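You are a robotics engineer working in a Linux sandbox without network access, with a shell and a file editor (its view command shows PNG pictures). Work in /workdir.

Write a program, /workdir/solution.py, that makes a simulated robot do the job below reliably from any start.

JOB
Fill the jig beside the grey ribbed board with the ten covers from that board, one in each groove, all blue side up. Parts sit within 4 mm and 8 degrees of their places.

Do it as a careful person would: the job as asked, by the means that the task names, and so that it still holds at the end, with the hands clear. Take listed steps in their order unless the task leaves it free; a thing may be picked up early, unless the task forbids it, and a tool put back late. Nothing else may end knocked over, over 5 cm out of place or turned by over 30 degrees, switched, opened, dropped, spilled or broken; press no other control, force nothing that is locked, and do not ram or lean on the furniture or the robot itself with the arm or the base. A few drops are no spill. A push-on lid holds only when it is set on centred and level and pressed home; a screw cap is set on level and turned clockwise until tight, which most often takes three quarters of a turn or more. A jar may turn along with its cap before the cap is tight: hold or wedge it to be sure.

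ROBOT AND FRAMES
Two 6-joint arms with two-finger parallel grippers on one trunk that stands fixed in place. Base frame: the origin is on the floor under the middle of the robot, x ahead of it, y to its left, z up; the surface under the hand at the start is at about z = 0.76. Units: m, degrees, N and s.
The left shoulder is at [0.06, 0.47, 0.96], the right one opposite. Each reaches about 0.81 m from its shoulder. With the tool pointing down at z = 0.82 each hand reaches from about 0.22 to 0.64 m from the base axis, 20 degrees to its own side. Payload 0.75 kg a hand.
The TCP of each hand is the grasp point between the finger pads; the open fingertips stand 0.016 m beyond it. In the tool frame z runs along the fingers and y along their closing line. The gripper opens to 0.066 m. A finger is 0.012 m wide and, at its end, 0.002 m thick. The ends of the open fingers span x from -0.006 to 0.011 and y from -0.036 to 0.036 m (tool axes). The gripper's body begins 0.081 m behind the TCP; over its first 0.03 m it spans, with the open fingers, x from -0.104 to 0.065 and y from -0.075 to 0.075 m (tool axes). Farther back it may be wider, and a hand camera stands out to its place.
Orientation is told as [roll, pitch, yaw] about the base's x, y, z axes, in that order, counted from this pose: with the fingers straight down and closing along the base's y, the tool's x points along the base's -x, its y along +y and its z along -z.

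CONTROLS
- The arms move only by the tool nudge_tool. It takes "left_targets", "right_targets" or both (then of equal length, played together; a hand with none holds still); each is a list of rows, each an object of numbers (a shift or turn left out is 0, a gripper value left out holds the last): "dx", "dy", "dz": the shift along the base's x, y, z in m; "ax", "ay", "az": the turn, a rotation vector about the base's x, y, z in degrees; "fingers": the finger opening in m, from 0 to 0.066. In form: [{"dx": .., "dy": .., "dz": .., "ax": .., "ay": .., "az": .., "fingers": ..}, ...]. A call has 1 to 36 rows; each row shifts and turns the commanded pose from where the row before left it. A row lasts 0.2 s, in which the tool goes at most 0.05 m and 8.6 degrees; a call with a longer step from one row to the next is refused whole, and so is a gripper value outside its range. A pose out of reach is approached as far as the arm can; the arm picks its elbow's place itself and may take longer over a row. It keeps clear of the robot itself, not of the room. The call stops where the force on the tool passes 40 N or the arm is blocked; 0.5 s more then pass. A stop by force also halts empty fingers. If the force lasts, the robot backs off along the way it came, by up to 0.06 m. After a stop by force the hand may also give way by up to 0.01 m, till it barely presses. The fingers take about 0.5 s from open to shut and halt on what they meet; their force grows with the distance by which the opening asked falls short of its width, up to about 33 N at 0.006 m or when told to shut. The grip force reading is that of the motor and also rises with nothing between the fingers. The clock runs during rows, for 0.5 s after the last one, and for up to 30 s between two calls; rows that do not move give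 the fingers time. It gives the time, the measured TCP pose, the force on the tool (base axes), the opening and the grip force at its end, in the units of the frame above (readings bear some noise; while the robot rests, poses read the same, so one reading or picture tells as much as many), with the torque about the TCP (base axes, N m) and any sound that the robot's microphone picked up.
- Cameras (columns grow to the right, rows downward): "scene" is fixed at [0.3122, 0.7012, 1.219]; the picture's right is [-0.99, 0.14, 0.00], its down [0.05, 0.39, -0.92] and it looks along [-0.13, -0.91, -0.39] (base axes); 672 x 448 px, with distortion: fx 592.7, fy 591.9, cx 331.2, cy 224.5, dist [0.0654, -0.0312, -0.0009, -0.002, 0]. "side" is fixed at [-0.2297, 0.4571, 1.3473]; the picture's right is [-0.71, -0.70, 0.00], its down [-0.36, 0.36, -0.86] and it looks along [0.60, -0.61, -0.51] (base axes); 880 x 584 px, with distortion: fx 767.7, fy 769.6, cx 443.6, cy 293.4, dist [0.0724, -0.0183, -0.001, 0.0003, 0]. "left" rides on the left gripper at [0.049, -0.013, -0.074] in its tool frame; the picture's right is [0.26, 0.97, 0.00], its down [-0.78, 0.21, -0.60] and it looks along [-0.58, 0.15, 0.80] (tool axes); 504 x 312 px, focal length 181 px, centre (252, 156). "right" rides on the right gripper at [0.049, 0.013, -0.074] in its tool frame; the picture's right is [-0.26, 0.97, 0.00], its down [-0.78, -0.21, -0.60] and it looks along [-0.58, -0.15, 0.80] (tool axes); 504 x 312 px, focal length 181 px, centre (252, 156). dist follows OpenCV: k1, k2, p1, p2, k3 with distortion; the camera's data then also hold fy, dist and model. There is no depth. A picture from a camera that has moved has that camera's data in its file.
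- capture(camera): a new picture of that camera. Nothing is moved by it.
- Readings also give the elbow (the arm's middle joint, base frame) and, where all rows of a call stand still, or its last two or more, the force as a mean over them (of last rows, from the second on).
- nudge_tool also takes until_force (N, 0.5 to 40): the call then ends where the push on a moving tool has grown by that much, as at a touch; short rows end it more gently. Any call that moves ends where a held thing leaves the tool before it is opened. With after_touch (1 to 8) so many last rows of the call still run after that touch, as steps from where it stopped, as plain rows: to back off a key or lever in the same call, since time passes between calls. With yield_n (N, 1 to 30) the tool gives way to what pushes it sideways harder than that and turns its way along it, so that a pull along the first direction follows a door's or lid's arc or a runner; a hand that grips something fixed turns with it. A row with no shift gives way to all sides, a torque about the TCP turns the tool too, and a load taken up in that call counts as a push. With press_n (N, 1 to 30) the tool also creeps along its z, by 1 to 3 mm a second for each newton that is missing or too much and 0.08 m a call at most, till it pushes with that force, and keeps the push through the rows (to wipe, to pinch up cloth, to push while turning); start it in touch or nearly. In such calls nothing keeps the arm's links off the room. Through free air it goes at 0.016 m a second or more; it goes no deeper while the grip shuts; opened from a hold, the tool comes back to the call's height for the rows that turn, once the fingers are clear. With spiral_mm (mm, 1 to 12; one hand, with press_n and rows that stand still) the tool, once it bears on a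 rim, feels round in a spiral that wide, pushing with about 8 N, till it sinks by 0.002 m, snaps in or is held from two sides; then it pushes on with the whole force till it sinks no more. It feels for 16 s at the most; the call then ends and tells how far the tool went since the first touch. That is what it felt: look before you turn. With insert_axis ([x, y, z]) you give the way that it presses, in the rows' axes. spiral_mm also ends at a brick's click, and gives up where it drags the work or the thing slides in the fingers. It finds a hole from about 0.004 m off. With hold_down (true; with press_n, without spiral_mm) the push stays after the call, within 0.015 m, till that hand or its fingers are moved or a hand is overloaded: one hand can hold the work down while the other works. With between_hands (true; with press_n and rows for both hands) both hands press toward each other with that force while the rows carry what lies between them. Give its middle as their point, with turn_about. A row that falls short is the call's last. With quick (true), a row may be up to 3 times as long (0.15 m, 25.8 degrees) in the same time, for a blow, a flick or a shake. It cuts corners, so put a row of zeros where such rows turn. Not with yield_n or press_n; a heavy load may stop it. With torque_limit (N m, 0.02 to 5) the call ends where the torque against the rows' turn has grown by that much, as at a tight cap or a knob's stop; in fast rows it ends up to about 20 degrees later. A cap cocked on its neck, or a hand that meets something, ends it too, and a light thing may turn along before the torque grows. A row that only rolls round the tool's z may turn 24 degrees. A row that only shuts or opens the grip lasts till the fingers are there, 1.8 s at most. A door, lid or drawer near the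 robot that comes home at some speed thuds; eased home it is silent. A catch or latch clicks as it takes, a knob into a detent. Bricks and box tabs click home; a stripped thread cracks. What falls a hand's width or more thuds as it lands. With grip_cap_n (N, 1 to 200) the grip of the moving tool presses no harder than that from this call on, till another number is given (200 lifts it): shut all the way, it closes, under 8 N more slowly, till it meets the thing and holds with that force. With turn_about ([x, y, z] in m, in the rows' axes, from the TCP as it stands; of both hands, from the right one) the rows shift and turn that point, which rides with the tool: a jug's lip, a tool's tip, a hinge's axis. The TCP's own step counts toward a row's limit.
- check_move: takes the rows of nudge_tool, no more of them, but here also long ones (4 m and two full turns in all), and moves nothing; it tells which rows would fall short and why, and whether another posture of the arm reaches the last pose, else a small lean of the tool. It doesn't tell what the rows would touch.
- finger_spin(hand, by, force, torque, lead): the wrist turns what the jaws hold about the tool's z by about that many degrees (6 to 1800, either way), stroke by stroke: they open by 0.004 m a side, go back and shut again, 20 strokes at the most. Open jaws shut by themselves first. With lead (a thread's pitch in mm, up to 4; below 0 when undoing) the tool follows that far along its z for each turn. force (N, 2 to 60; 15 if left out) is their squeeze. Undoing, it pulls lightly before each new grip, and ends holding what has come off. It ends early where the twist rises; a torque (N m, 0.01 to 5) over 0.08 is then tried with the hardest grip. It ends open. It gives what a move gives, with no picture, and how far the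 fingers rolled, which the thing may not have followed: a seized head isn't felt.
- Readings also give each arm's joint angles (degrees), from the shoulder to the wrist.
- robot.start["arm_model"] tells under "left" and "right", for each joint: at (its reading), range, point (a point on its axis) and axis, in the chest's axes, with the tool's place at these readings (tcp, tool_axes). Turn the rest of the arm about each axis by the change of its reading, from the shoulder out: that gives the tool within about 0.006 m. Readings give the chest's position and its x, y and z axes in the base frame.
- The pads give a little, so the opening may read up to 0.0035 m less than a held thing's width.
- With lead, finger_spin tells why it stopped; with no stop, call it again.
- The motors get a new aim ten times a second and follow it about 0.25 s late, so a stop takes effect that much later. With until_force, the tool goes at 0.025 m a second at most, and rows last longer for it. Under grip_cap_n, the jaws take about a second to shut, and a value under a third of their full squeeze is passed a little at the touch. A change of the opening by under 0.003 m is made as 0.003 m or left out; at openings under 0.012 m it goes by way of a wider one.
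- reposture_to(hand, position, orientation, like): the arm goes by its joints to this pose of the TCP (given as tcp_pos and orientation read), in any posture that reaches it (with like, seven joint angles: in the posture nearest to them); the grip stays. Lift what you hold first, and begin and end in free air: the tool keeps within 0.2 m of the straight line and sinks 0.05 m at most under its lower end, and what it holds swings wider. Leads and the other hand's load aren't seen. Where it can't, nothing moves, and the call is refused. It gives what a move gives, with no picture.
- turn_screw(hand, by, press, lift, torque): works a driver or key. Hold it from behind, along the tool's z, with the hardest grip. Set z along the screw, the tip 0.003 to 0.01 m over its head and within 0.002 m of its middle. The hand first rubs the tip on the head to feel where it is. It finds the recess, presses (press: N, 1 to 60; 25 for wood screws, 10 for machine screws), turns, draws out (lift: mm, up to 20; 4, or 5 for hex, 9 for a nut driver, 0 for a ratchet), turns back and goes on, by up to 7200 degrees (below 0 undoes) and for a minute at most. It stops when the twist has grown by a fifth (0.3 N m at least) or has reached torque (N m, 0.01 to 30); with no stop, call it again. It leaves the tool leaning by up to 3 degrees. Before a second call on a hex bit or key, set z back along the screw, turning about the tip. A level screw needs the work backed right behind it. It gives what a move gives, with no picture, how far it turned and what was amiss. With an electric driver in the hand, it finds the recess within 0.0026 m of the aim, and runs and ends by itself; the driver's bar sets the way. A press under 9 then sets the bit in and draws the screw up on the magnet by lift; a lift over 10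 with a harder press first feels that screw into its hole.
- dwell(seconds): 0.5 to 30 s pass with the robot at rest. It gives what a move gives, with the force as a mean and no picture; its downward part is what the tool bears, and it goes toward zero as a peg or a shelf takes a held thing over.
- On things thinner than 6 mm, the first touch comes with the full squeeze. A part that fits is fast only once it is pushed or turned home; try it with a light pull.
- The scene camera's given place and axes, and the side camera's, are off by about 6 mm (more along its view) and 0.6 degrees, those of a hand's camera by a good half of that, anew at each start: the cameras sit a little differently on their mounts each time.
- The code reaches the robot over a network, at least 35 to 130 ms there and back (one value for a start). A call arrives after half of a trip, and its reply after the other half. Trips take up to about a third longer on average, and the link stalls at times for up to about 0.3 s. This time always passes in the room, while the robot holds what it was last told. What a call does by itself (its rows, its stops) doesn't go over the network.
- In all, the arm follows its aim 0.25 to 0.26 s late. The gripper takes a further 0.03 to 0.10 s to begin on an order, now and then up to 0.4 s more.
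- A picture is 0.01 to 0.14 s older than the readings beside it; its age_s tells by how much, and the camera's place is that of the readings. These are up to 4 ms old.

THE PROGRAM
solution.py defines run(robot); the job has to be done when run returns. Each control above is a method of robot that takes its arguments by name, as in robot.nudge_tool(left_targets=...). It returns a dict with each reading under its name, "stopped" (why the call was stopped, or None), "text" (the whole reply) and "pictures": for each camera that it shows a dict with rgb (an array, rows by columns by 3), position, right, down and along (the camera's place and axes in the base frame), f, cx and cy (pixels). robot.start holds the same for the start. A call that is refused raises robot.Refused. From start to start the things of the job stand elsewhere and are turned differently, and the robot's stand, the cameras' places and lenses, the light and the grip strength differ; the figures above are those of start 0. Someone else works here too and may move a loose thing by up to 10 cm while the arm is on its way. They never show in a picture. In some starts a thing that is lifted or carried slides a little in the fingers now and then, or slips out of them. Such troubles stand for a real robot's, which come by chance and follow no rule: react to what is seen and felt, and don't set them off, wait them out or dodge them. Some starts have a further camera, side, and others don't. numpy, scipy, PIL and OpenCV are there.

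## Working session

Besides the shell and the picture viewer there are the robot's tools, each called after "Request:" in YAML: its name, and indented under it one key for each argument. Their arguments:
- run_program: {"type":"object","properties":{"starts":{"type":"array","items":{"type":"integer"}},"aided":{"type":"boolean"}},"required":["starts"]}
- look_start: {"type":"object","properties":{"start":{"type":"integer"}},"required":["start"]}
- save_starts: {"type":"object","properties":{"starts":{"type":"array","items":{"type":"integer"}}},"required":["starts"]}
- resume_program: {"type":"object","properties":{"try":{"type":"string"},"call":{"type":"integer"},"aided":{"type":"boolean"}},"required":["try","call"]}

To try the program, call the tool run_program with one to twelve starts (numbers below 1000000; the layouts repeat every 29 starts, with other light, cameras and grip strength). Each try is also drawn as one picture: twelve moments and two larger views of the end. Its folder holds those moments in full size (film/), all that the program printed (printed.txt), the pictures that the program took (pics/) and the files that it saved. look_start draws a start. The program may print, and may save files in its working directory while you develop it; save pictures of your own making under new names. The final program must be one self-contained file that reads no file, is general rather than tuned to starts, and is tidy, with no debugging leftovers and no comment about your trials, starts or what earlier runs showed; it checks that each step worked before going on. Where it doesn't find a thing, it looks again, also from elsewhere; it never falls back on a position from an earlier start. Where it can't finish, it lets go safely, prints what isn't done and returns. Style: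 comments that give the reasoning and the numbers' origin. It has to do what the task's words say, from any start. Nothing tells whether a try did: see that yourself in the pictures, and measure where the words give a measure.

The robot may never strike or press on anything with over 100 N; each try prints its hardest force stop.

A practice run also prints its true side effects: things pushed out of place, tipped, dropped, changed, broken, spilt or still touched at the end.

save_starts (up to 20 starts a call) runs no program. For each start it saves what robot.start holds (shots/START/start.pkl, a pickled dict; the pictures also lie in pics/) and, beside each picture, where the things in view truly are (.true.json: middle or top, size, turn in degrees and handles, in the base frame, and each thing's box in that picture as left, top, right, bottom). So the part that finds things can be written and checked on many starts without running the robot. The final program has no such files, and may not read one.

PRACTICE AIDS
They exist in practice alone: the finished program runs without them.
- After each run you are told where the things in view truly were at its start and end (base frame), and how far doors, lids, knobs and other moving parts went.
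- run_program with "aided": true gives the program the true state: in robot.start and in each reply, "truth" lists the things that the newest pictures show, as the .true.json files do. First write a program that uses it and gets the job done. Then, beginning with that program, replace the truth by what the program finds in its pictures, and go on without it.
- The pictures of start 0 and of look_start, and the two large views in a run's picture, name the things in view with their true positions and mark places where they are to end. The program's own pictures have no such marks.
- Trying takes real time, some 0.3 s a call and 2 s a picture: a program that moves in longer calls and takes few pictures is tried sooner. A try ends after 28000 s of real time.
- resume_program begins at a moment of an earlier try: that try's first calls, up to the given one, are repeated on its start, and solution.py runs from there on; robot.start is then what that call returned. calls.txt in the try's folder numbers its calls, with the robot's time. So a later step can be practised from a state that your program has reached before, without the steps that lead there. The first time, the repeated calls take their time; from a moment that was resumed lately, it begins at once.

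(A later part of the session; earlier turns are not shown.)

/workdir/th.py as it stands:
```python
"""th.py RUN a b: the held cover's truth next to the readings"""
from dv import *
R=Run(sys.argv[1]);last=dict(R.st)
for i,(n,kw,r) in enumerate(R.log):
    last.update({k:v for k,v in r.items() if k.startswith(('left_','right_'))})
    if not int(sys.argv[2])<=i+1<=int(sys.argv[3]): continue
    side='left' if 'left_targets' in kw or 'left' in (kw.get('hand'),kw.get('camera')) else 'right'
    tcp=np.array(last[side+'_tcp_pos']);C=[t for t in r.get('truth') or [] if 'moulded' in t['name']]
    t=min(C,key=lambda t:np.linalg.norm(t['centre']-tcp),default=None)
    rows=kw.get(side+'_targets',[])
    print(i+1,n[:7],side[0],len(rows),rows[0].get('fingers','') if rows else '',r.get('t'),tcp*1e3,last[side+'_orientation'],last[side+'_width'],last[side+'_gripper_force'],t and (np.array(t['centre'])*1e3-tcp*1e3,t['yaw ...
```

```bash
cd /workdir && python3 th.py 015_start7 172 180 | cut -c1-130; python3 th.py 015_start7 253 259 | cut -c1-130; python3 th.py 015_start7 403 411 | cut -c1-130; grep -E "^\[(328|330|33[0-9]|34[0-9])\]" runs/015_start7/printed.txt | grep -E "picture|seat|cover" | cut -c1-100 | head -50
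```

```text
172 capture l 0  None [345.2 -66.7 817. ] [0.7, 16.3, 166.6] 0.0117 32.8 (array([ 24.8,  10.7, -18. ]), -11.0, 4) 
173 nudge_t l 19  484.9 [340.8 -83.1 822. ] [2.2, 10.7, 164.0] 0.0117 33.0 (array([ 21.2,  10.1, -19. ]), -15.0, 9) 
174 capture l 0  None [340.8 -83.1 822. ] [2.2, 10.7, 164.0] 0.0117 33.0 (array([ 21.2,  10.1, -19. ]), -15.0, 9) 
175 nudge_t l 13  488.6 [341.7 -83.4 796.4] [2.5, 14.6, 163.9] 0.0117 32.6 (array([ 23.3,   9.4, -18.4]), -15.0, 4) 
176 nudge_t l 14  492.1 [342.9 -84.7 797.2] [2.6, 14.9, 164.4] 0.0117 32.9 (array([ 23.1,   9.7, -18.2]), -14.0, 4) 
177 capture l 0  None [342.9 -84.7 797.2] [2.6, 14.9, 164.4] 0.0117 32.9 (array([ 23.1,   9.7, -18.2]), -14.0, 4) 
178 nudge_t l 3 0.0155 493.8 [342.  -84.  797.1] [2.4, 14.6, 164.4] 0.0156 0.1 (array([ 24. ,   9. , -21.1]), -14.0, 0) 
179 nudge_t l 4  495.2 [341.3 -82.2 811.5] [1.6, 14.1, 164.5] 0.0156 0.0 (array([ 24.7,   8.2, -35.5]), -15.0, 0) 
180 capture l 0  None [341.3 -82.2 811.5] [1.6, 14.1, 164.5] 0.0156 0.0 (array([ 24.7,   8.2, -35.5]), -15.0, 0) 
253 capture r 0  None [262.1  44.5 813.9] [0.5, -0.6, 88.8] 0.0238 0.1 (array([  1.9, -14.5, -40.9]), 92.0, 0) 
254 nudge_t r 13 0.024 693.6 [260.3  44.5 790. ] [0.1, -0.8, 92.4] 0.0238 0.1 (array([  3.7, -14.5, -17. ]), 92.0, 0) 
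255 nudge_t r 3 0.0 695.0 [260.9  45.  794.2] [-0.1, -1.0, 92.4] 0.0027 33.5 (array([  5.1, -15. , -19.2]), 91.0, 37) 
256 nudge_t r 3 0.024 696.9 [260.9  44.9 794.2] [-0.1, -1.0, 92.4] 0.0238 0.0 (array([  2.1, -14.9, -21.2]), 91.0, 0) 
257 nudge_t r 13 0.024 700.1 [261.4  43.1 788.9] [0.3, -0.3, 92.5] 0.0238 0.0 (array([  1.6, -13.1, -15.9]), 91.0, 0) 
258 nudge_t r 13 0.024 703.4 [259.6  44.6 789.4] [0.2, -0.7, 92.5] 0.0238 0.0 (array([  3.4, -14.6, -16.4]), 91.0, 0) 
259 nudge_t r 3 0.0 704.8 [259.9  45.5 789. ] [0.0, -0.9, 92.5] 0.0121 33.0 (array([  3.1, -14.5, -15. ]), 92.0, 4) 
403 nudge_t r 13 0.024 1105.5 [260.6  46.4 790.9] [0.3, -0.1, 89.5] 0.0238 0.0 (array([  2.4, -14.4, -17.9]), 89.0, 0) 
404 nudge_t r 13 0.024 1108.7 [261.2  43.8 790. ] [0.6, 0.0, 89.6] 0.0238 0.0 (array([  1.8, -11.8, -17. ]), 89.0, 0) 
405 nudge_t r 3 0.0 1110.2 [261.4  45.4 794.3] [0.3, -0.5, 89.6] 0.0039 32.9 (array([  2.6, -12.4, -18.3]), 89.0, 58) 
406 nudge_t r 3 0.024 1112.4 [261.5  45.3 794.3] [0.3, -0.5, 89.6] 0.0238 0.1 (array([ -2.5, -12.3, -21.3]), 89.0, 0) 
407 nudge_t r 13 0.024 1115.7 [260.3  46.2 789.4] [0.6, -0.1, 89.4] 0.0238 0.1 (array([ -1.3, -13.2, -16.4]), 89.0, 0) 
408 nudge_t r 13 0.024 1118.9 [262.6  45.4 790.4] [0.6, -0.2, 89.4] 0.0238 0.0 (array([ -3.6, -12.4, -17.4]), 88.0, 0) 
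409 nudge_t r 3 0.0 1120.3 [262.8  45.9 790.4] [0.5, -0.3, 89.4] 0.0117 33.0 (array([  2.2, -11.9, -16.4]), 89.0, 5) 
410 nudge_t r 4  1121.8 [261.5  44.4 807.5] [1.0, 0.6, 89.5] 0.002 33.2 (array([  1.5, -12.4, -20.5]), 88.0, 74) 
411 repostu r 0  1122.7 [261.   45.  807.5] [1.2, 0.4, 89.4] 0.002 33.0 (array([  1. , -12. , -20.5]), 88.0, 74) 
[328]   picture 85 right
[328]     seat 1 [-0.9 -0.4  0.  -0.  -0.  -0.3] 57 0.98
[328]     seat 2 [0.5 0.1 0.  0.  0.  0.4] 57 0.98
[328]     seat 3 [0.5 0.  0.  0.  0.1 0. ] 57 0.98
[328]     seat 4 [ 1.   0.   0.  -0.   0.1  0.4] 57 0.98
[328]     seat 5 [ 0.1 -0.1  0.  -0.   0.1 -0.2] 56 0.97
[328]     seat 6 [ 1.2 -0.   0.  -0.1  0.1  0.4] 57 0.98
[328]     seat 7 [ 1.  -0.4  0.  -0.1  0.1  0.5] 58 1.0
[328]     seat 8 [ 1.  -0.7  0.  -0.1  0.1  0.6] 57 0.98
[328]     seat 9 [ 0.9 -0.6  0.  -0.1  0.   0.7] 57 0.98
[328]     cover False [386.8 -27.4 759.9] 165 58 1.0
[328]     cover False [368.5 -58.1 776. ] 166 24 0.75
[328]     cover False [331.  -62.2 778. ] 77 28 0.74
[328]     cover False [385.1 -54.1 776.6] -137 13 0.32
[328]     cover False [391.9 -58.8 776.9] -115 12 0.32
[328]     cover False [341.6 -44.5 782.4] 145 4 0.12
[330]   picture 86 right
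[330]     cover False [333.2 -64.6 778.2] 74 21 0.36
[334]   picture 87 right
[334]     seat 1 [-1.1  0.   0.   0.  -0.1  0. ] 58 1.0
[334]     seat 2 [-0.5  0.4  0.   0.1 -0.1  0.5] 53 0.91
[334]     seat 3 [-0.3  0.2  0.   0.1 -0.1  0.2] 56 0.97
[334]     seat 4 [ 0.1  0.2  0.   0.  -0.1  0.2] 53 0.91
[334]     seat 5 [-0.6  0.2  0.   0.  -0.1 -0.5] 54 0.93
[334]     seat 6 [ 0.4  0.2  0.  -0.  -0.1 -0. ] 54 0.93
[334]     seat 7 [ 0.1 -0.2  0.  -0.  -0.1  0.1] 54 0.93
[334]     seat 8 [ 0.2 -0.4  0.  -0.1 -0.1  0.1] 53 0.91
[334]     seat 9 [ 0.4 -0.3  0.  -0.  -0.1  0.5] 57 0.98
[334]     cover False [391.1 -28.5 760.1] 166 58 1.0
[334]     cover False [360.9 -53.4 775.9] 167 20 0.59
[334]     cover False [390.6 -52.7 776.6] -153 14 0.31
[334]     cover False [397.1 -62.  777. ] 77 20 0.45
[334]     cover False [351. -46. 776.] 153 6 0.14
[334]     cover False [383.5 -41.5 773.7] 133 21 0.36
[337]   picture 88 left
[337]     cover False [378.9 -37.6 767.1] 173 46 0.79
[339]   picture 89 left
[339]     cover False [383.8 -43.7 774.2] 163 47 0.81
[341]   picture 90 left
[341]     cover False [394.7 -46.1 773.8] 163 44 0.76
[343]   picture 91 left
[343]     cover False [396.4 -46.4 774. ] 163 42 0.72
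```

```bash
cd /workdir && ls && cat build.py && cat src/10_geom.py && cat src/30_vision.py
```

```text
a1.py
a2.py
a3.py
a4.py
a5.py
a6.py
b1.py
b10.py
b2.pkl
b2.py
b3.py
b4.py
b5.py
b6.pkl
b6.py
b7.py
b8.py
b9.py
base.py
build.py
c2.py
crop.py
d1.py
d2.py
d3.py
dv.py
e1.py
e2.py
e3.py
e4.py
e5.py
f1.py
g1.py
g1_015_start1.pkl
g1_015_start5.pkl
g2.py
g3.py
h1.py
kin.py
ld.py
lg.py
mont.py
pics
plot.py
pv.py
rect.py
runs
shots
solution.py
src
start0
tab.py
th.py
tr.py
truth.py
v
vis0.py
vis1.py
vis2.py
x1.py
x2.py
x3.py
import sys
final = 'final' in sys.argv
parts = ['10_geom', '30_vision', '40_arm', '50_job'] + ([] if final else ['90_dev'])
s = ''.join(open(f'src/{p}.py').read() for p in parts)
for a in sys.argv[1:]:
    if a.endswith('.py'): s += open(a).read()
if final: s = ''.join(l for l in s.splitlines(True) if not l.rstrip().endswith('# DEV'))
compile(s, 'solution.py', 'exec')
open('solution.py', 'w').write(s)
print(len(s.splitlines()), 'lines')
from collections import namedtuple

import cv2
import numpy as np
from scipy.spatial.transform import Rotation

MM = 1e-3
DEG = np.pi / 180


def pose(xyz=(0, 0, 0), turn=(0, 0, 0)):
    """4x4 pose from a position and a rotation vector."""
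    T = np.eye(4)
    T[:3, :3] = cv2.Rodrigues(np.array(turn, float))[0]
    T[:3, 3] = xyz
    return T


def frame(R, xyz):
    T = np.eye(4)
    T[:3, :3] = Rotation.from_matrix(R).as_matrix()
    T[:3, 3] = xyz
    return T


def shift(x=0.0, y=0.0, z=0.0):
    return pose((x, y, z))


def spin(x=0.0, y=0.0, z=0.0):
    return pose(turn=(x, y, z))


def inv(T):
    return np.linalg.inv(T)


def apply(T, points):
    return np.asarray(points) @ T[:3, :3].T + T[:3, 3]


def gap(A, B):
    """Shift and rotation vector, in outer axes, that take pose A to pose B."""
    return np.r_[B[:3, 3] - A[:3, 3], Rotation.from_matrix(B[:3, :3] @ A[:3, :3].T).as_rotvec()]


def heading(T):
    return np.arctan2(T[1, 0], T[0, 0])


def unit(v):
    return v / np.maximum(np.linalg.norm(v, axis=-1, keepdims=True), 1e-12)


# ---------------------------------------------------------------------------
# Shapes. Sizes were measured on the parts; each frame lies on the part's top,
# with x along the covers, the grooves or the board's rows.
# ---------------------------------------------------------------------------

TABLE = 0.76
BOARD_TOP = TABLE + 11 * MM
JIG_TOP = TABLE + 16 * MM
BOARD_HALF = np.array([75, 100]) * MM
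JIG_HALF = np.array([36, 84]) * MM
COVER_HALF = np.array([30.3, 6.55]) * MM  # without the small nub at one end
COVER_THICK = 5 * MM                      # widest at the rim, which is on the blue side
ROWS = np.array([-38, 38]) * MM           # midway between the board's two pairs of ribs
SLOTS = np.arange(-2, 3) * 39 * MM
GROOVES = (np.arange(10) - 4.5) * 14.8 * MM
SEAT = 2 * MM                             # a seated cover stands this far proud of the jig


def edge(a, b, step):
    """Rows of point and direction along a straight edge, given in mm."""
    a, b = np.array(a, float), np.array(b, float)
    count = int(np.linalg.norm(b - a) / step) + 2
    return np.c_[np.linspace(a, b, count) * MM, np.tile(unit(b - a), (count, 1))]


# kind: a key of EDGES; points: for each place on the outline, one point per level.
Shape = namedtuple("Shape", "kind points directions")


def outline(kind, half, levels=((0, 0),)):
    """A counter-clockwise outline from one half of it, at levels of (height, inset) in mm.

    With several levels it stands for the silhouette of a solid."""
    rows = np.vstack(half)
    rows = np.vstack([rows, rows * [-1, -1, 1, -1, -1, 1]])
    inward = np.cross([0, 0, 1], rows[:, 3:])
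    points = [rows[:, :3] + (inset * inward + [0, 0, z]) * MM for z, inset in levels]
    return Shape(kind, np.stack(points, 1), rows[:, 3:])


def half_cover():
    length, radius = COVER_HALF / MM
    a = np.radians([-70, -55, -40, -28, 28, 40, 55, 70])   # the nub may hide the very end
    arc = np.c_[(length - radius + radius * np.cos(a)) * MM, radius * np.sin(a) * MM, 0 * a,
                -np.sin(a), np.cos(a), 0 * a]
    return [edge((radius - length, -radius, 0), (length - radius, -radius, 0), 2.5), arc]


HALF_JIG = [edge((36, -79, 0), (36, 79, 0), 2.5), edge((31, 84, 0), (24, 84, 0), 1.5),
            edge((17, 76, 0), (-17, 76, 0), 2), edge((-24, 84, 0), (-31, 84, 0), 1.5)]
JIG_FACE = outline("jig face", HALF_JIG)
JIG_SOLID = outline("jig solid", HALF_JIG, [(0, 0), (-16, 0)])
# The board's thin base plate, leaving out where the four ribs end.
BOARD_PLATE = outline("board", [edge((75, -97, 0), (75, 97, 0), 3)]
                      + [edge((a, 100, 0), (b, 100, 0), 2.5)
                         for a, b in ((73, 64), (50, 26), (12, -12), (-26, -50), (-64, -73))],
                      [(-8, 0), (-11, 0)])
BLUE_FACE = outline("blue", half_cover(), [(0, 0.25)])
ORANGE_HULL = outline("orange", half_cover(), [(0, 0), (2.3, 0), (3.8, 1), (4.9, 3)])


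def seated_sides(groove):
    """The long sides of a seated cover, in the jig's frame; its place along the groove isn't fixed."""
    sides = outline("blue", [edge((-20, -6.3, 0), (20, -6.3, 0), 6)])
    return sides._replace(points=sides.points + [0, GROOVES[groove], SEAT])


def finger_edges(width):
    """The sharp edges of both fingertips that a hand's own camera sees, in the tip frame."""
    rows = []
    for side in (1, -1):
        y = side * (width / MM / 2 + 0.1)
        near, far = np.array([5.2, y, 0]), np.array([-4.3, y, 0])
        back = near + [0, 1.9 * side, 0]
        outer, inner = np.array([0.21, 0.42 * side, -1]), np.array([-0.35, 0.09 * side, -1])
        for ends in ((back + 20 * outer, back + 2 * outer), (0.8 * near + 0.2 * far, 0.2 * near + 0.8 * far),
                     (far + 2 * inner, far + 20 * inner)):
            rows.append(edge(*ends[::side], 1.3))
    rows = np.vstack(rows)
    return Shape("finger", rows[:, None, :3], rows[:, 3:])


def finger_corners(width, side):
    """Corners of a wedge that holds the last 60 mm of one finger, in the tip frame."""
    y = width / MM / 2
    return np.array([[x, side * (y + out), -h] for h in (0, 60)
                     for x in (5.2 + 0.21 * h, -4.3 - 0.35 * h) for out in (0, 2 + 0.45 * h)]) * MM


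# ---------------------------------------------------------------------------
# Seeing
# ---------------------------------------------------------------------------

def greenness(c):
    return (c[..., 1] - c[..., 0]) / (c[..., 1] + 10)


def white_balance(rgb):
    """Gains that make the commonest light near-grey on the mat (board, glare, scale) grey.

    None is below 1, so that what is burnt out stays white."""
    rgb = cv2.blur(rgb.astype(np.float32), (3, 3))
    mat = (greenness(rgb) > 0.45) & (rgb[..., 1] > 0.8 * rgb[..., 2]) & (rgb[..., 1] > 70)
    if mat.sum() < 500:
        return np.ones(3)
    bench = cv2.fillConvexPoly(np.zeros(mat.shape, np.uint8), cv2.convexHull(cv2.findNonZero(mat.astype(np.uint8))), 1)
    logs = np.log(rgb[(bench > 0) & (rgb.min(-1) > 0.7 * np.median(rgb[mat][:, 1])) & (rgb.max(-1) < 245)])
    tints, tint = logs - logs.mean(1, keepdims=True), np.zeros(3)
    for radius in (0.35, 0.2, 0.1, 0.1):
        close = tints[np.abs(tints - tint).max(1) < radius]
        if len(close) > 100:
            tint = np.median(close, 0)
    return np.exp(tint.max() - tint)


# count: outline points that fit; share: of those in view; doubt: what is left of the spread.
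Fit = namedtuple("Fit", "pose count share doubt")


class Picture:
    """A hand camera's picture, with the camera's pose and a class for each pixel."""

    def __init__(self, shot, tip, mount, gain, width, doubt=(0, 0)):
        rgb = np.minimum(shot["rgb"] * gain, 255).astype(np.float32)
        self.rgb = cv2.GaussianBlur(rgb, (0, 0), 0.6)
        self.focal, self.centre = shot["f"], np.array([shot["cx"], shot["cy"]]) - 0.5
        self.tip, self.mount = tip, mount
        self.doubt = doubt   # in the height and the tilt of the hand

        # Colour differences over brightness hardly change with the exposure. A blue face in
        # glare is as pale as the mat in glare, so both pass here and the outline decides later.
        red, green, blue = np.moveaxis(self.rgb, -1, 0)
        top = self.rgb.max(-1)
        cyan, blueness = (green - red) / (top + 10), (blue - green) / (top + 10)
        mat = (cyan > 0.3) & (blueness < -0.05)
        level = np.median(green[mat]) if mat.sum() > 500 else 130.0
        is_blue = (cyan > 0.055) & (((blueness > 0.05) & (cyan > 0.15) & (blue > 0.6 * level))
                                   | ((blueness > -0.075) & (blue > min(1.3 * level, 225))))
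        is_orange = (red - blue > 0.12 * top + 10) & (cyan < 0.02)
        # Broad dark patches are the robot's own parts; narrow ones are only shadows.
        dark = (top < 0.7 * level) & (np.ptp(self.rgb, axis=-1) < 0.22 * level)
        dark = cv2.morphologyEx(dark.astype(np.uint8), cv2.MORPH_OPEN, np.ones((7, 7), np.uint8))
        self.known = known = 1 - cv2.dilate(dark, np.ones((3, 3), np.uint8)).astype(np.float32)
        self.classes = np.dstack([known, known * (mat & ~is_blue), known * is_blue, known * is_orange])
        self.clear = np.ones_like(known)
        for side in (1, -1):
            self.hide(apply(tip, finger_corners(width, side)))

    def hide(self, corners):
        """Leave out what lies behind a convex body."""
        hull = cv2.convexHull(np.round(self.project(corners)).astype(np.int32))
        covered = cv2.dilate(cv2.fillConvexPoly(np.zeros(self.clear.shape, np.uint8), hull, 1), np.ones((3, 3), np.uint8))
        for image in (self.clear, self.known, self.classes):
            image[covered > 0] = 0

    @property
    def camera(self):
        return self.tip @ self.mount

    def project(self, points):
        X = apply(inv(self.camera), points)
        return X[..., :2] / np.maximum(X[..., 2:], MM) * self.focal + self.centre

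    @staticmethod
    def sample(image, pixels, how=cv2.INTER_LINEAR):
        pixels = pixels.astype(np.float32)
        return cv2.remap(image, pixels[..., 0], pixels[..., 1], how)

    def from_above(self, T, half, step):
        """The classes (known, mat, blue, orange) on a grid in T's plane, and the grid."""
        x, y = np.meshgrid(*[np.arange(-round(h / step), round(h / step) + 1) * step for h in half])
        grid = apply(T, np.dstack([x, y, 0 * x]))
        return np.moveaxis(self.sample(self.classes, self.project(grid)), -1, 0), grid

    def shares(self, T, half):
        """How much of a rectangle is seen, and how much of that is mat, blue and orange."""
        seen, *rest = self.from_above(T, half, min(half) / 4)[0].mean((1, 2))
        return (seen, *(share / max(seen, 1e-3) for share in rest))

    def spread(self, across, yaw, height=0.0, tilt=0.0):
        """How far a thing may seem to be from where it is expected, with the doubt in the hand's pose."""
        height, tilt = np.hypot(self.doubt, [height, tilt])
        return np.array([across, across, height, tilt, tilt, yaw])

    def along_ray(self, T, z):
        """T, slid along the line of sight to height z."""
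        ray = T[:3, 3] - self.camera[:3, 3]
        return shift(*(ray * (z - T[2, 3]) / ray[2])) @ T

    def edges(self, T, shape, reach):
        """Search across an outline at pose T, so many pixels each way, for the picture's edges.

        Gives its points for which one is found, their normals, the edges' pixels, and how many are in view."""
        weights, accept, over_dark = EDGES[shape.kind]
        mask = np.ones_like(self.clear) if shape.kind == "finger" else self.clear if over_dark else self.known
        index = np.arange(len(shape.points))
        pixels = self.project(apply(T, shape.points))
        along = unit(self.project(apply(T, shape.points[:, 0] + 1e-4 * shape.directions)) - pixels[:, 0])
        normals = np.c_[-along[:, 1], along[:, 0]]
        outermost = np.einsum("nkd,nd->nk", pixels, normals).argmax(1)
        points, pixels = shape.points[index, outermost], pixels[index, outermost]

        steps = np.arange(-reach - 2, reach + 2.1, 0.5)
        across = pixels[:, None] + normals[:, None] * steps[:, None]
        colours, free = self.sample(self.rgb, across, cv2.INTER_CUBIC), self.sample(mask, across) > 0.99
        drop = (colours[:, 3:-5] - colours[:, 5:-3]) @ weights
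        free = free[:, :-8] & free[:, 8:]
        allowed = free & accept(colours[:, 1:-7], colours[:, 7:-1])
        steps = steps[4:-4]
        best = np.argmax(drop * allowed * (1 - 0.4 * (steps / reach) ** 2), 1)
        peak = best.clip(1, len(steps) - 2)
        before, at, after = (drop[index, peak + k] for k in (-1, 0, 1))
        offset = steps[peak] + (0.25 * (before - after) / np.minimum(before - 2 * at + after, -1e-6)).clip(-0.5, 0.5)
        found = (best == peak) & allowed[index, peak] & (at > 7)
        in_view = free[:, len(steps) // 2] | found
        self.us = getattr(self, "us", []) + [pixels]  # DEV
        return points[found], normals[found], (pixels + normals * offset[:, None])[found], in_view

    def fit(self, expected, shapes, spread, reaches, start=None, pivot=(0, 0, 0)):
        """Move a pose until the shapes' outlines lie on the picture's edges.

        spread: how far (x, y, z, roll, pitch, yaw about the pivot) it may be from expected.
        reaches: how many pixels to search across the outlines, round by round."""
        to_pivot = shift(*pivot)
        home, T = expected @ to_pivot, (expected if start is None else start) @ to_pivot
        stiffness = 1 / np.r_[spread, 0.25] ** 2
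        swell = 0.0   # blur and overexposure move all edges outward by the same part of a pixel
        for reach in reaches:
            self.us = []  # DEV
            found = [self.edges(T @ inv(to_pivot), shape, reach) for shape in shapes]
            points, normals, targets, in_view = (np.concatenate(column) for column in zip(*found))
            points, scale = points - pivot, max(0.12 * reach, 0.3)
            for _ in range(4):
                C = inv(self.camera) @ T
                X = apply(C, points)
                depth = np.maximum(X[:, 2:], MM)
                miss = np.sum((X[:, :2] / depth * self.focal + self.centre - targets) * normals, 1) + swell
                slope = np.c_[normals, -np.sum(normals * X[:, :2] / depth, 1)] * self.focal / depth @ C[:3, :3]
                J = np.c_[slope, np.cross(points, slope), np.ones(len(miss))]
                weight = 0.25 / (scale ** 2 + miss ** 2)   # Cauchy; neighbours err alike, hence 0.25
                away = np.r_[gap(np.eye(4), inv(home) @ T), swell]
                covariance = inv(J.T @ (J * weight[:, None]) + np.diag(stiffness))
                step = -covariance @ (J.T @ (weight * miss) + stiffness * away)
                T, swell = T @ pose(step[:3], step[3:6]), swell + step[6]
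        self.debug = dict(u=np.vstack(self.us), tgt=targets, r=miss, grow=swell, sd=np.sqrt(np.diag(covariance)))  # DEV
        fitting = int((np.abs(miss) < 0.7).sum())
        return Fit(T @ inv(to_pivot), fitting, fitting / max(in_view.sum(), 1), np.sqrt(np.diag(covariance))[:6])


# For each kind of edge: the mix of red, green and blue that drops across it, a test of the
# colours just inside and outside, and whether it still counts against a dark background.
EDGES = {
    "finger": ([-0.3, -0.6, -0.1], lambda a, b: a.mean(-1) < 120, True),
    "board": ([1, 0, 0], lambda a, b: (greenness(a) < 0.25) & (greenness(b) > 0.3) & (a[..., 0] < 1.3 * a[..., 2]), False),
    "jig solid": ([1, -1, 0], lambda a, b: (greenness(a) < 0.1) & (greenness(b) > -0.05), False),
    "jig face": ([1, 0, 0], lambda a, b: a[..., 0] > a[..., 2], False),
    "blue": ([-0.5, 0, 1], lambda a, b: (a[..., 2] > a[..., 0]) & (a[..., 2] > 0.88 * a[..., 1]), True),
    "orange": ([0.7, 0, -0.7], lambda a, b: a[..., 0] > 1.15 * a[..., 2], True),
}


def calibrate_mount(shot, mount, gain, width):
    """The camera's pose in the tip frame, from the fingertips in its own picture.

    The mounts are off by up to 10 mm but turned by only about 0.3 degrees."""
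    picture = Picture(shot, np.eye(4), mount, gain, width)
    spread = [4 * MM, 4 * MM, 5 * MM] + [0.25 * DEG] * 3
    fits = [picture.fit(np.eye(4), [finger_edges(width)], spread, (8, 5, 3, 2, 2), shift(x * MM, y * MM))
            for x in (-4, 0, 4) for y in (-3, 0, 3)]
    best = max(fits, key=lambda fit: fit.count)
    return inv(best.pose) @ mount, best.share


def matches(inside, around, grid, half, border, angles, least, count):
    """Level poses, best first, where a rectangle and the border round it gather most evidence."""
    step = np.linalg.norm(grid[0, 1] - grid[0, 0])
    radius = int(np.linalg.norm(half + border) / step) + 1
    x, y = np.meshgrid(*[np.arange(-radius, radius + 1) * step] * 2)
    scores = []
    for angle in angles:
        u, v = x * np.cos(angle) + y * np.sin(angle), y * np.cos(angle) - x * np.sin(angle)
        beyond = np.maximum(np.abs(u) - half[0], np.abs(v) - half[1])
        body = np.clip(0.5 - beyond / step, 0, 1)
        ring = np.clip(0.5 - (beyond - border) / step, 0, 1) - body
        scores.append(sum(cv2.filter2D(evidence, -1, kernel / kernel.sum(), borderType=cv2.BORDER_CONSTANT)
                          for evidence, kernel in ((inside, body), (around, ring))))
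    scores, found = np.array(scores), []
    while len(found) < count and scores.max() > least:
        turn, *at = np.unravel_index(scores.argmax(), scores.shape)
        T = pose(grid[tuple(at)], (0, 0, angles[turn]))
        found.append(T)
        near = (np.abs(apply(inv(T), grid)[..., :2]) < 1.5 * half).all(-1)
        alike = np.abs(np.sin(angles - angles[turn])) < 0.7
        scores[alike[:, None, None] & near] = -np.inf
    return found


def like_pose(T, reference):
    """T or T turned by half a turn, whichever points more like the reference; all parts allow both."""
    return T if T[:3, 0] @ reference[:3, 0] >= 0 else T @ spin(z=np.pi)


def find_boards(picture, around, radius, swing=90):
    """Fits of boards within a radius of a pose and turned from it by at most swing degrees."""
    plane = shift(*around[:2, 3], TABLE + 4 * MM)
    (known, mat, _, orange), grid = picture.from_above(plane, np.full(2, radius + 0.13), 3 * MM)
    angles = heading(around) + np.arange(-swing, swing, 3) * DEG
    spread, found = picture.spread(20 * MM, 6 * DEG), []
    for T in matches(known - 4 * mat - orange, mat - 0.4 * (known - mat - orange), grid,
                     BOARD_HALF, 15 * MM, angles, 0.15, 3):
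        T = shift(z=BOARD_TOP - plane[2, 3]) @ T
        fit = picture.fit(T, [BOARD_PLATE], spread, (9, 5, 3, 2, 2), pivot=apply(inv(T), picture.tip[:3, 3]))
        _, mat, _, orange = picture.shares(fit.pose @ shift(z=-8 * MM), BOARD_HALF - 5 * MM)
        if fit.count >= 30 and fit.share > 0.5 and mat < 0.08 and orange < 0.3:
            found.append(fit)
    return found


def find_jigs(picture, around, radius, swing=90):
    """Fits of jigs within a radius of a pose and turned from it by at most swing degrees."""
    plane = shift(*around[:2, 3], JIG_TOP - 4 * MM)
    (known, mat, blue, orange), grid = picture.from_above(plane, np.full(2, radius + 0.11), 2.5 * MM)
    grey = known - mat - blue - orange
    angles = heading(around) + np.arange(-swing, swing, 3) * DEG
    spread, found = picture.spread(20 * MM, 6 * DEG), []
    for T in matches(orange + 0.7 * blue - 3 * mat - 0.6 * grey, 0.7 * mat - orange, grid,
                     JIG_HALF, 12 * MM, angles, 0.3, 4):
        T = shift(z=JIG_TOP - plane[2, 3]) @ T
        pivot = apply(inv(T), picture.tip[:3, 3])
        rough = picture.fit(T, [JIG_SOLID], spread, (12, 7, 4, 2), pivot=pivot)
        fit = picture.fit(T, [JIG_FACE], spread, (3, 2, 2), rough.pose, pivot)
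        _, mat, blue, orange = picture.shares(fit.pose, JIG_HALF - [2 * MM, 9 * MM])
        if fit.count >= 50 and fit.share > 0.65 and mat < 0.08 and blue + orange > 0.5:
            found.append(fit)
    return found


def refit_jig(picture, T, seated):
    """From close by little of the jig's outline is in view, but the seated covers then give the scale."""
    level = pose((*T[:2, 3], JIG_TOP), (0, 0, heading(T)))
    return picture.fit(level, [JIG_FACE, *map(seated_sides, seated)], picture.spread(20 * MM, 6 * DEG), (3, 2, 2),
                       T, apply(inv(level), picture.tip[:3, 3]))


def fit_cover(picture, expected, blue, spread, start=None, pivot=(0, 0, 0)):
    return picture.fit(expected, [BLUE_FACE if blue else ORANGE_HULL], spread, (6, 4, 2, 2), start, pivot)


def spot_covers(picture, plane, half, blue, swing=90):
    """Rough poses of covers of one colour in a rectangle of a plane."""
    (known, _, is_blue, is_orange), grid = picture.from_above(plane, half + COVER_HALF[0], 1.5 * MM)
    colour = is_blue if blue else is_orange
    found = matches(colour - 0.3 * (known - colour), -colour, apply(inv(plane), grid),
                    COVER_HALF - MM, 5 * MM, np.arange(-swing, swing, 6) * DEG, 0.25, 16)
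    return [plane @ T for T in found]
```

```bash
cd /workdir && cat src/40_arm.py && cat src/90_dev.py
```

```text
# ---------------------------------------------------------------------------
# Moving. Poses are those of the tip frame: tool axes, midway between the
# ends of the fingers.
# ---------------------------------------------------------------------------

TIP = shift(3 * MM, 0, 16 * MM)
FINGERS_DOWN = np.diag([-1.0, 1.0, -1.0, 1.0])
JOINTS = [0, 1, 3, 4, 5, 6]   # the third of the seven that are read never moves
WRIST = 0.216                 # from the wrist's centre to the fingertips
EASY_REACH = 0.55             # shoulder to wrist; beyond it the hand comes to rest less exactly
PLAN_REACH = 0.588
FULL_REACH = 0.598            # the elbow is straight at 0.606
TRAVEL_HEIGHT = 0.80          # the tallest thing near the work, a hand roller, ends at 0.785
OPEN = 0.066

# Friction lets each joint rest anywhere in a band round its command. The bands' middles and
# half widths were measured; the shoulder's is worth 20 mm at the fingertips. So every exact
# move ends with a run-up, which brings each joint to a known edge of its band.
BAND_MIDDLE = np.array([0.0, 1.3, 0.22, 0.0, -0.05, 0.0]) * DEG
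BAND_HALF = np.array([0.15, 1.05, 0.25, 0.1, 0.1, 0.15]) * DEG
RUN_UP = np.array([1.0, -4.0, -2.2, 1.2, 1.2, 1.2]) * DEG   # from about 25 mm above
EASE = 0.7


class Setback(Exception):
    """A step didn't work out; the scene has to be looked at anew."""


class Arm:
    """One arm, its gripper and its camera."""

    def __init__(self, robot, side):
        self.robot, self.side = robot, side
        model = robot.start["arm_model"][side]
        chest = frame(np.array(robot.start["chest axes"]).T, robot.start["chest position"])
        self.zero = np.radians(model["at"])[JOINTS]
        self.limits = np.radians(model["range"])[JOINTS]
        self.points = apply(chest, np.array(model["point"])[JOINTS])
        self.axes = unit(np.array(model["axis"])[JOINTS] @ chest[:3, :3].T)
        self.home = chest @ frame(np.array(model["tool_axes"]).T, model["tcp"]) @ TIP
        self.shoulder = self.points[1]
        self.outward = np.sign(self.shoulder[1])

        # The hand truly is tilted by some degrees about its tips and some millimetres higher or
        # lower than it reads. Both are learned from the level tops of the board and the jig.
        self.tilt, self.lift = np.eye(4), 0.0
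        self.doubt, self.levelled_at = np.array([6 * MM, 3 * DEG]), np.eye(4)
        self.middle = {"down": BAND_MIDDLE.copy(), "level": BAND_MIDDLE.copy()}
        self.held = None   # the Cover in the fingers, in the tip frame
        self.read(robot.start)
        self.aim = self.q.copy()

        shot = robot.start["pictures"][side]
        camera = frame(np.array([shot["right"], shot["down"], shot["along"]]).T, shot["position"])
        self.gain = white_balance(shot["rgb"])
        self.mount, self.mount_share = calibrate_mount(shot, inv(self.tip) @ camera, self.gain, self.width)

    # Kinematics

    def forward(self, q):
        """The tip's pose as it reads at joint angles q, and its Jacobian."""
        T, points, axes = np.eye(4), [], []
        for point, axis, angle in zip(self.points, self.axes, q - self.zero):
            points.append(apply(T, point))
            axes.append(T[:3, :3] @ axis)
            step = pose(turn=axis * angle)
            step[:3, 3] = point - step[:3, :3] @ point
            T = T @ step
        T = T @ self.home
        return T, np.vstack([np.cross(axes, T[:3, 3] - np.array(points)).T, np.transpose(axes)])

    def true_pose(self, q):
        T = self.forward(q)[0]
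        return frame(self.tilt[:3, :3] @ T[:3, :3], T[:3, 3] + [0, 0, self.lift])

    @property
    def tip(self):
        return self.true_pose(self.q)

    def as_read(self, T):
        return frame(self.tilt[:3, :3].T @ T[:3, :3], T[:3, 3] - [0, 0, self.lift])

    def solve(self, target, q):
        """The joint angles near q for a true pose, or None."""
        target = self.as_read(target)
        for _ in range(60):
            T, J = self.forward(q)
            miss = gap(T, target)
            if np.abs(miss).max() < 1e-6:
                return q
            step = np.linalg.solve(J.T @ J + 1e-6 * np.eye(6), J.T @ miss)
            q = q + step * min(1, 0.4 / np.abs(step).max())
        return None

    def wrist(self, tips):
        """From the shoulder to the wrist, for one pose or a stack of them."""
        return tips[..., :3, 3] - WRIST * tips[..., :3, 2] @ self.tilt[:3, :3] - self.shoulder

    def effort(self, tips, reach=PLAN_REACH):
        """How awkward poses with the fingers down are, counted like degrees of lean; inf if out of reach."""
        wrist = self.wrist(tips)
        stretch = np.linalg.norm(wrist, axis=-1)
        # The last joint can't point the tool's -x back at the shoulder.
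        turnable = np.sum(unit(wrist[..., :2]) * unit(tips[..., :2, 0]), -1) < np.cos(22 * DEG)
        # The gripper's body stands out toward -x, and tall things stand at the back of the bench.
        overhang = tips[..., 0, :] @ [-0.107, 0, -0.11, 1] - 0.55
        effort = (0.02 * (stretch - 0.3) + 0.4 * (stretch - EASY_REACH).clip(0) + 0.3 * overhang.clip(0)) / MM
        return np.where(turnable & (stretch < reach), effort, np.inf)

    def posture(self, target):
        """Joint angles for a pose with the fingers down, or level and toward the other arm; or None."""
        wrist = self.wrist(target)
        if np.linalg.norm(wrist) > FULL_REACH:
            return None
        waist = -self.outward * np.arctan2(wrist[1], wrist[0])
        if target[2, 2] < -0.5:
            guess = [waist, 0.5, 1.4, 0, 1.2, waist + self.outward * heading(target @ FINGERS_DOWN)]
        else:
            guess = [waist, 0.5, 2.3, 2.2, 1.4, -1.3 if target[0, 0] < 0 else 1.85]
        q = self.solve(target, np.array(guess))
        if q is None:
            return None
        q = (q + np.pi) % (2 * np.pi) - np.pi
        inside = (q > self.limits[:, 0] + 5 * DEG) & (q < self.limits[:, 1] - 5 * DEG)
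        return q if inside.all() else None

    # Readings and pictures

    def read(self, reply):
        """Joint angles and pose are both rounded; together they give the joints more finely."""
        def reading(name):
            return reply[f"{self.side}_{name}"]

        turn = Rotation.from_euler("xyz", reading("orientation"), degrees=True).as_matrix()
        tip = frame(turn @ FINGERS_DOWN[:3, :3], reading("tcp_pos")) @ TIP
        q = np.radians(reading("joint angles"))[JOINTS]
        T, J = self.forward(q)
        weight = 1 / np.repeat([1e-4, 8e-4], 3)
        A = np.vstack([J * weight[:, None], np.eye(6) / 5e-4])
        self.q = q + np.linalg.lstsq(A, np.r_[gap(T, tip) * weight, np.zeros(6)], rcond=None)[0]
        self.width = reading("width")

    def look(self):
        shot = self.robot.capture(camera=self.side)["pictures"][self.side]
        # The errors drift with the posture, so doubt comes back as the hand moves on.
        moved = min(np.linalg.norm(gap(self.levelled_at, self.tip) / np.repeat([0.15, 60 * DEG], 3)), 1)
        doubt = np.hypot(self.doubt, moved * np.array([1.2 * MM, 0.8 * DEG]))
        picture = Picture(shot, self.tip, self.mount, self.gain, self.width, doubt)
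        trace(picture)  # DEV
        return picture

    def level(self, picture, fit, height):
        """Correct the hand's pose so that a fitted top is level and at its known height."""
        turn = spin(*np.cross(fit.pose[:3, 2], [0, 0, 1]))
        pivot = shift(*picture.tip[:3, 3])
        change = pivot @ turn @ inv(pivot)
        rise = height - (change @ fit.pose)[2, 3]
        self.tilt, self.lift = turn @ self.tilt, self.lift + rise
        self.doubt = picture.doubt = np.array([fit.doubt[2], fit.doubt[3:5].max()])
        self.levelled_at = picture.tip = self.tip
        note("   level", fit.count, round(fit.share, 2), "turn", gap(np.eye(4), turn)[3:5] / DEG, "rise", round(rise / MM, 1), "tilt", gap(np.eye(4), self.tilt)[3:5] / DEG, "lift", round(self.lift / MM, 1), "doubt", picture.doubt / [MM, DEG])  # DEV
        return shift(z=rise) @ change @ fit.pose

    # Motion

    def take_over(self):
        """Rows count from the commanded pose, which can't be read; so set it, such that the arm stays put."""
        self.aim = self.q - self.bands(self.q)
        tcp = self.forward(self.aim)[0] @ inv(TIP)
        angles = Rotation.from_matrix((tcp @ FINGERS_DOWN)[:3, :3]).as_euler("xyz", degrees=True)
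        try:
            self.read(self.robot.reposture_to(hand=self.side, position=tcp[:3, 3].tolist(), orientation=angles.tolist(),
                                              like=np.insert(np.degrees(self.aim), 2, 0).tolist()))
        except self.robot.Refused as refusal:
            print(f"The {self.side} arm's command is taken to be where it stands: {refusal}")

    def play(self, aims, width=None):
        """Command the joints through these angles, as rows of at most 30 mm and 7 degrees."""
        rows = []
        last = self.forward(self.aim)[0] @ inv(TIP)
        for aim in aims:
            whole = gap(last, self.forward(aim)[0] @ inv(TIP))
            count = 1 + int(max(np.linalg.norm(whole[:3]) / (30 * MM), np.linalg.norm(whole[3:]) / (7 * DEG),
                                np.abs(aim - self.aim).max() / (7 * DEG)))
            for q in np.linspace(self.aim, aim, count + 1)[1:]:
                T = self.forward(q)[0] @ inv(TIP)
                step = gap(last, T)
                rows.append(dict(zip(("dx", "dy", "dz", "ax", "ay", "az"), np.r_[step[:3], step[3:] / DEG].tolist())))
                last = T
            self.aim = aim.copy()
        if width is not None:
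            rows[0]["fingers"] = width
        for first in range(0, len(rows), 36):
            reply = self.robot.nudge_tool(**{f"{self.side}_targets": rows[first:first + 36]})
            self.read(reply)
            lost = self.held is not None and not self.grips_cover()
            if lost:
                self.held = None
            if lost or reply["stopped"]:
                self.take_over()
                raise Setback(f"the {self.side} arm stopped: {reply['stopped'] or 'its fingers are empty'}")

    def grips_cover(self):
        """A cover is 13 mm wide, and the pads give by up to 3.5 mm."""
        return 8.5 * MM < self.width < 15 * MM

    def set_fingers(self, width):
        self.play([self.aim] * 3, width)

    def bands(self, q):
        return self.middle["down" if self.forward(q)[0][2, 2] < -0.5 else "level"]

    def line(self, start, goal):
        """Joint angles from start to goal that keep the fingertips on a straight line."""
        ends = self.true_pose(start)[:3, 3], self.true_pose(goal)[:3, 3]
        count = 1 + int(max(np.linalg.norm(ends[1] - ends[0]) / (55 * MM), np.abs(goal - start).max() / (12 * DEG)))
        path = []
        for s in np.linspace(0, 1, count + 1)[1:]:
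            q = start + (goal - start) * s
            on_line = self.solve(frame(self.true_pose(q)[:3, :3], ends[0] + (ends[1] - ends[0]) * s), q)
            path.append(q if on_line is None or np.abs(on_line - q).max() > 40 * DEG else on_line)
        return path

    def shifted(self, q, vector):
        """Joint angles with the hand shifted from where it is at q; q itself if that is out of reach."""
        moved = self.solve(shift(*vector) @ self.true_pose(q), q)
        return q if moved is None else moved

    def leading(self, path):
        """Commands for a path of joint angles: each joint is led by half its band, the way it moves."""
        leads = [np.tanh((b - a) / (0.1 * DEG)) * BAND_HALF for a, b in zip(path, path[1:])]
        return [q - self.bands(q) + lead for q, lead in zip(path, leads[:1] + leads)]

    def withdraw(self, vector):
        """Straight away from the work."""
        commands = self.leading([self.q] + [self.shifted(self.q, s * np.array(vector)) for s in (0.3, 1)])
        self.play(commands + commands[-1:])

    def travel(self, target):
        """The joint angles that carry the hand over the bench to above a pose, and the posture there."""
        goal = self.posture(target)
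        if goal is None:
            raise Setback(f"a pose is out of the {self.side} arm's reach")
        start, end = (self.shifted(q, [0, 0, max(TRAVEL_HEIGHT - self.true_pose(q)[2, 3], 0) + 15 * MM])
                      for q in (self.q, goal))
        return [start] + self.line(start, end), goal

    def pass_through(self, target, width=None):
        self.play(self.leading([self.q] + self.travel(target)[0]), width)

    def go(self, target, width=None):
        """To a pose, within some millimetres."""
        path, goal = self.travel(target)
        self.run_up(goal, width, before=path)

    def run_up(self, q, width=None, before=(), back=None, learn=0.7):
        """Bring every joint to q from a known side: from above, or straight from back metres behind.
        Then ease the commands toward the bands' middles, since a joint at the edge of its band creeps on."""
        start = RUN_UP if back is None else self.shifted(q, -back * self.true_pose(q)[:3, 2]) - q
        middle = self.bands(q)
        aim = q - middle - np.sign(start) * BAND_HALF
        steps = [aim + start * s for s in (1, 0.75, 0.55, 0.4, 0.27, 0.16, 0.07, 0, 0)]
        self.play([*self.leading([self.q, *before, q + start]), *steps, aim + np.sign(start) * EASE * BAND_HALF], width)
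        note("     band", self.side, (self.q - q) / DEG * 10, middle / DEG * 10)  # DEV
        middle += learn * (self.q - q).clip(-DEG, DEG)
        middle[:] = middle.clip(BAND_MIDDLE - 1.5 * DEG, BAND_MIDDLE + 1.5 * DEG)

    def settle(self, target, tolerance, width=None, back=None):
        """To a pose close by, within a tolerance along the tool's axes. The joints stick and slip by
        about 0.7 mm each time, so the run-up is repeated till the readings are right."""
        goal = self.solve(target, self.q)
        if goal is None:
            raise Setback(f"a pose is out of the {self.side} arm's reach")
        for attempt in range(12):
            self.run_up(goal, width, back=back, learn=0.4)
            miss = apply(inv(target), self.tip[:3, 3])
            note("   settle", attempt, miss / MM)  # DEV
            if (np.abs(miss) < np.array(tolerance) * (1 + attempt / 10)).all():
                return
        raise Setback(f"the {self.side} hand doesn't come to its place")


import pickle as _pk, copy as _cp, time as _tm
np.set_printoptions(precision=1, suppress=True, linewidth=220)
_SPY = []
def note(*a): print(f'[{len(_SPY[0].log) if _SPY else 0}]', *a)
def trace(p):
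    s = _SPY[0]; s.pics += 1
    s.log[-1][2]['state'] = dict(tip=p.tip.copy(), mount=p.mount.copy(), doubt=np.array(p.doubt))
    note('  picture', s.pics, s.log[-1][1]['camera'])
class Spy:
    """Development only: records calls and replies."""
    def __init__(s, r): s._r = r; s.log = []; s.start = r.start; s.Refused = r.Refused; s.pics = 0
    def __getattr__(s, name):
        f = getattr(s._r, name)
        def call(**kw):
            d = f(**kw)
            e = {k: v for k, v in d.items() if k not in ('pictures',)}
            if d.get('pictures'):
                e['pictures'] = {c: dict(p, rgb=cv2.imencode('.png', p['rgb'])[1]) for c, p in d['pictures'].items()}
            s.log.append((name, _cp.deepcopy(kw), e)); return d
        return call
_run = run
def run(robot):
    spy = Spy(robot); _SPY[:] = [spy]
    try: _run(spy)
    except BaseException:
        import traceback; print(traceback.format_exc())
    finally:
        _pk.dump((robot.start, spy.log), open('log.pkl', 'wb'))
        print('cpu', _tm.process_time())
        print('\n' * 4000)
```

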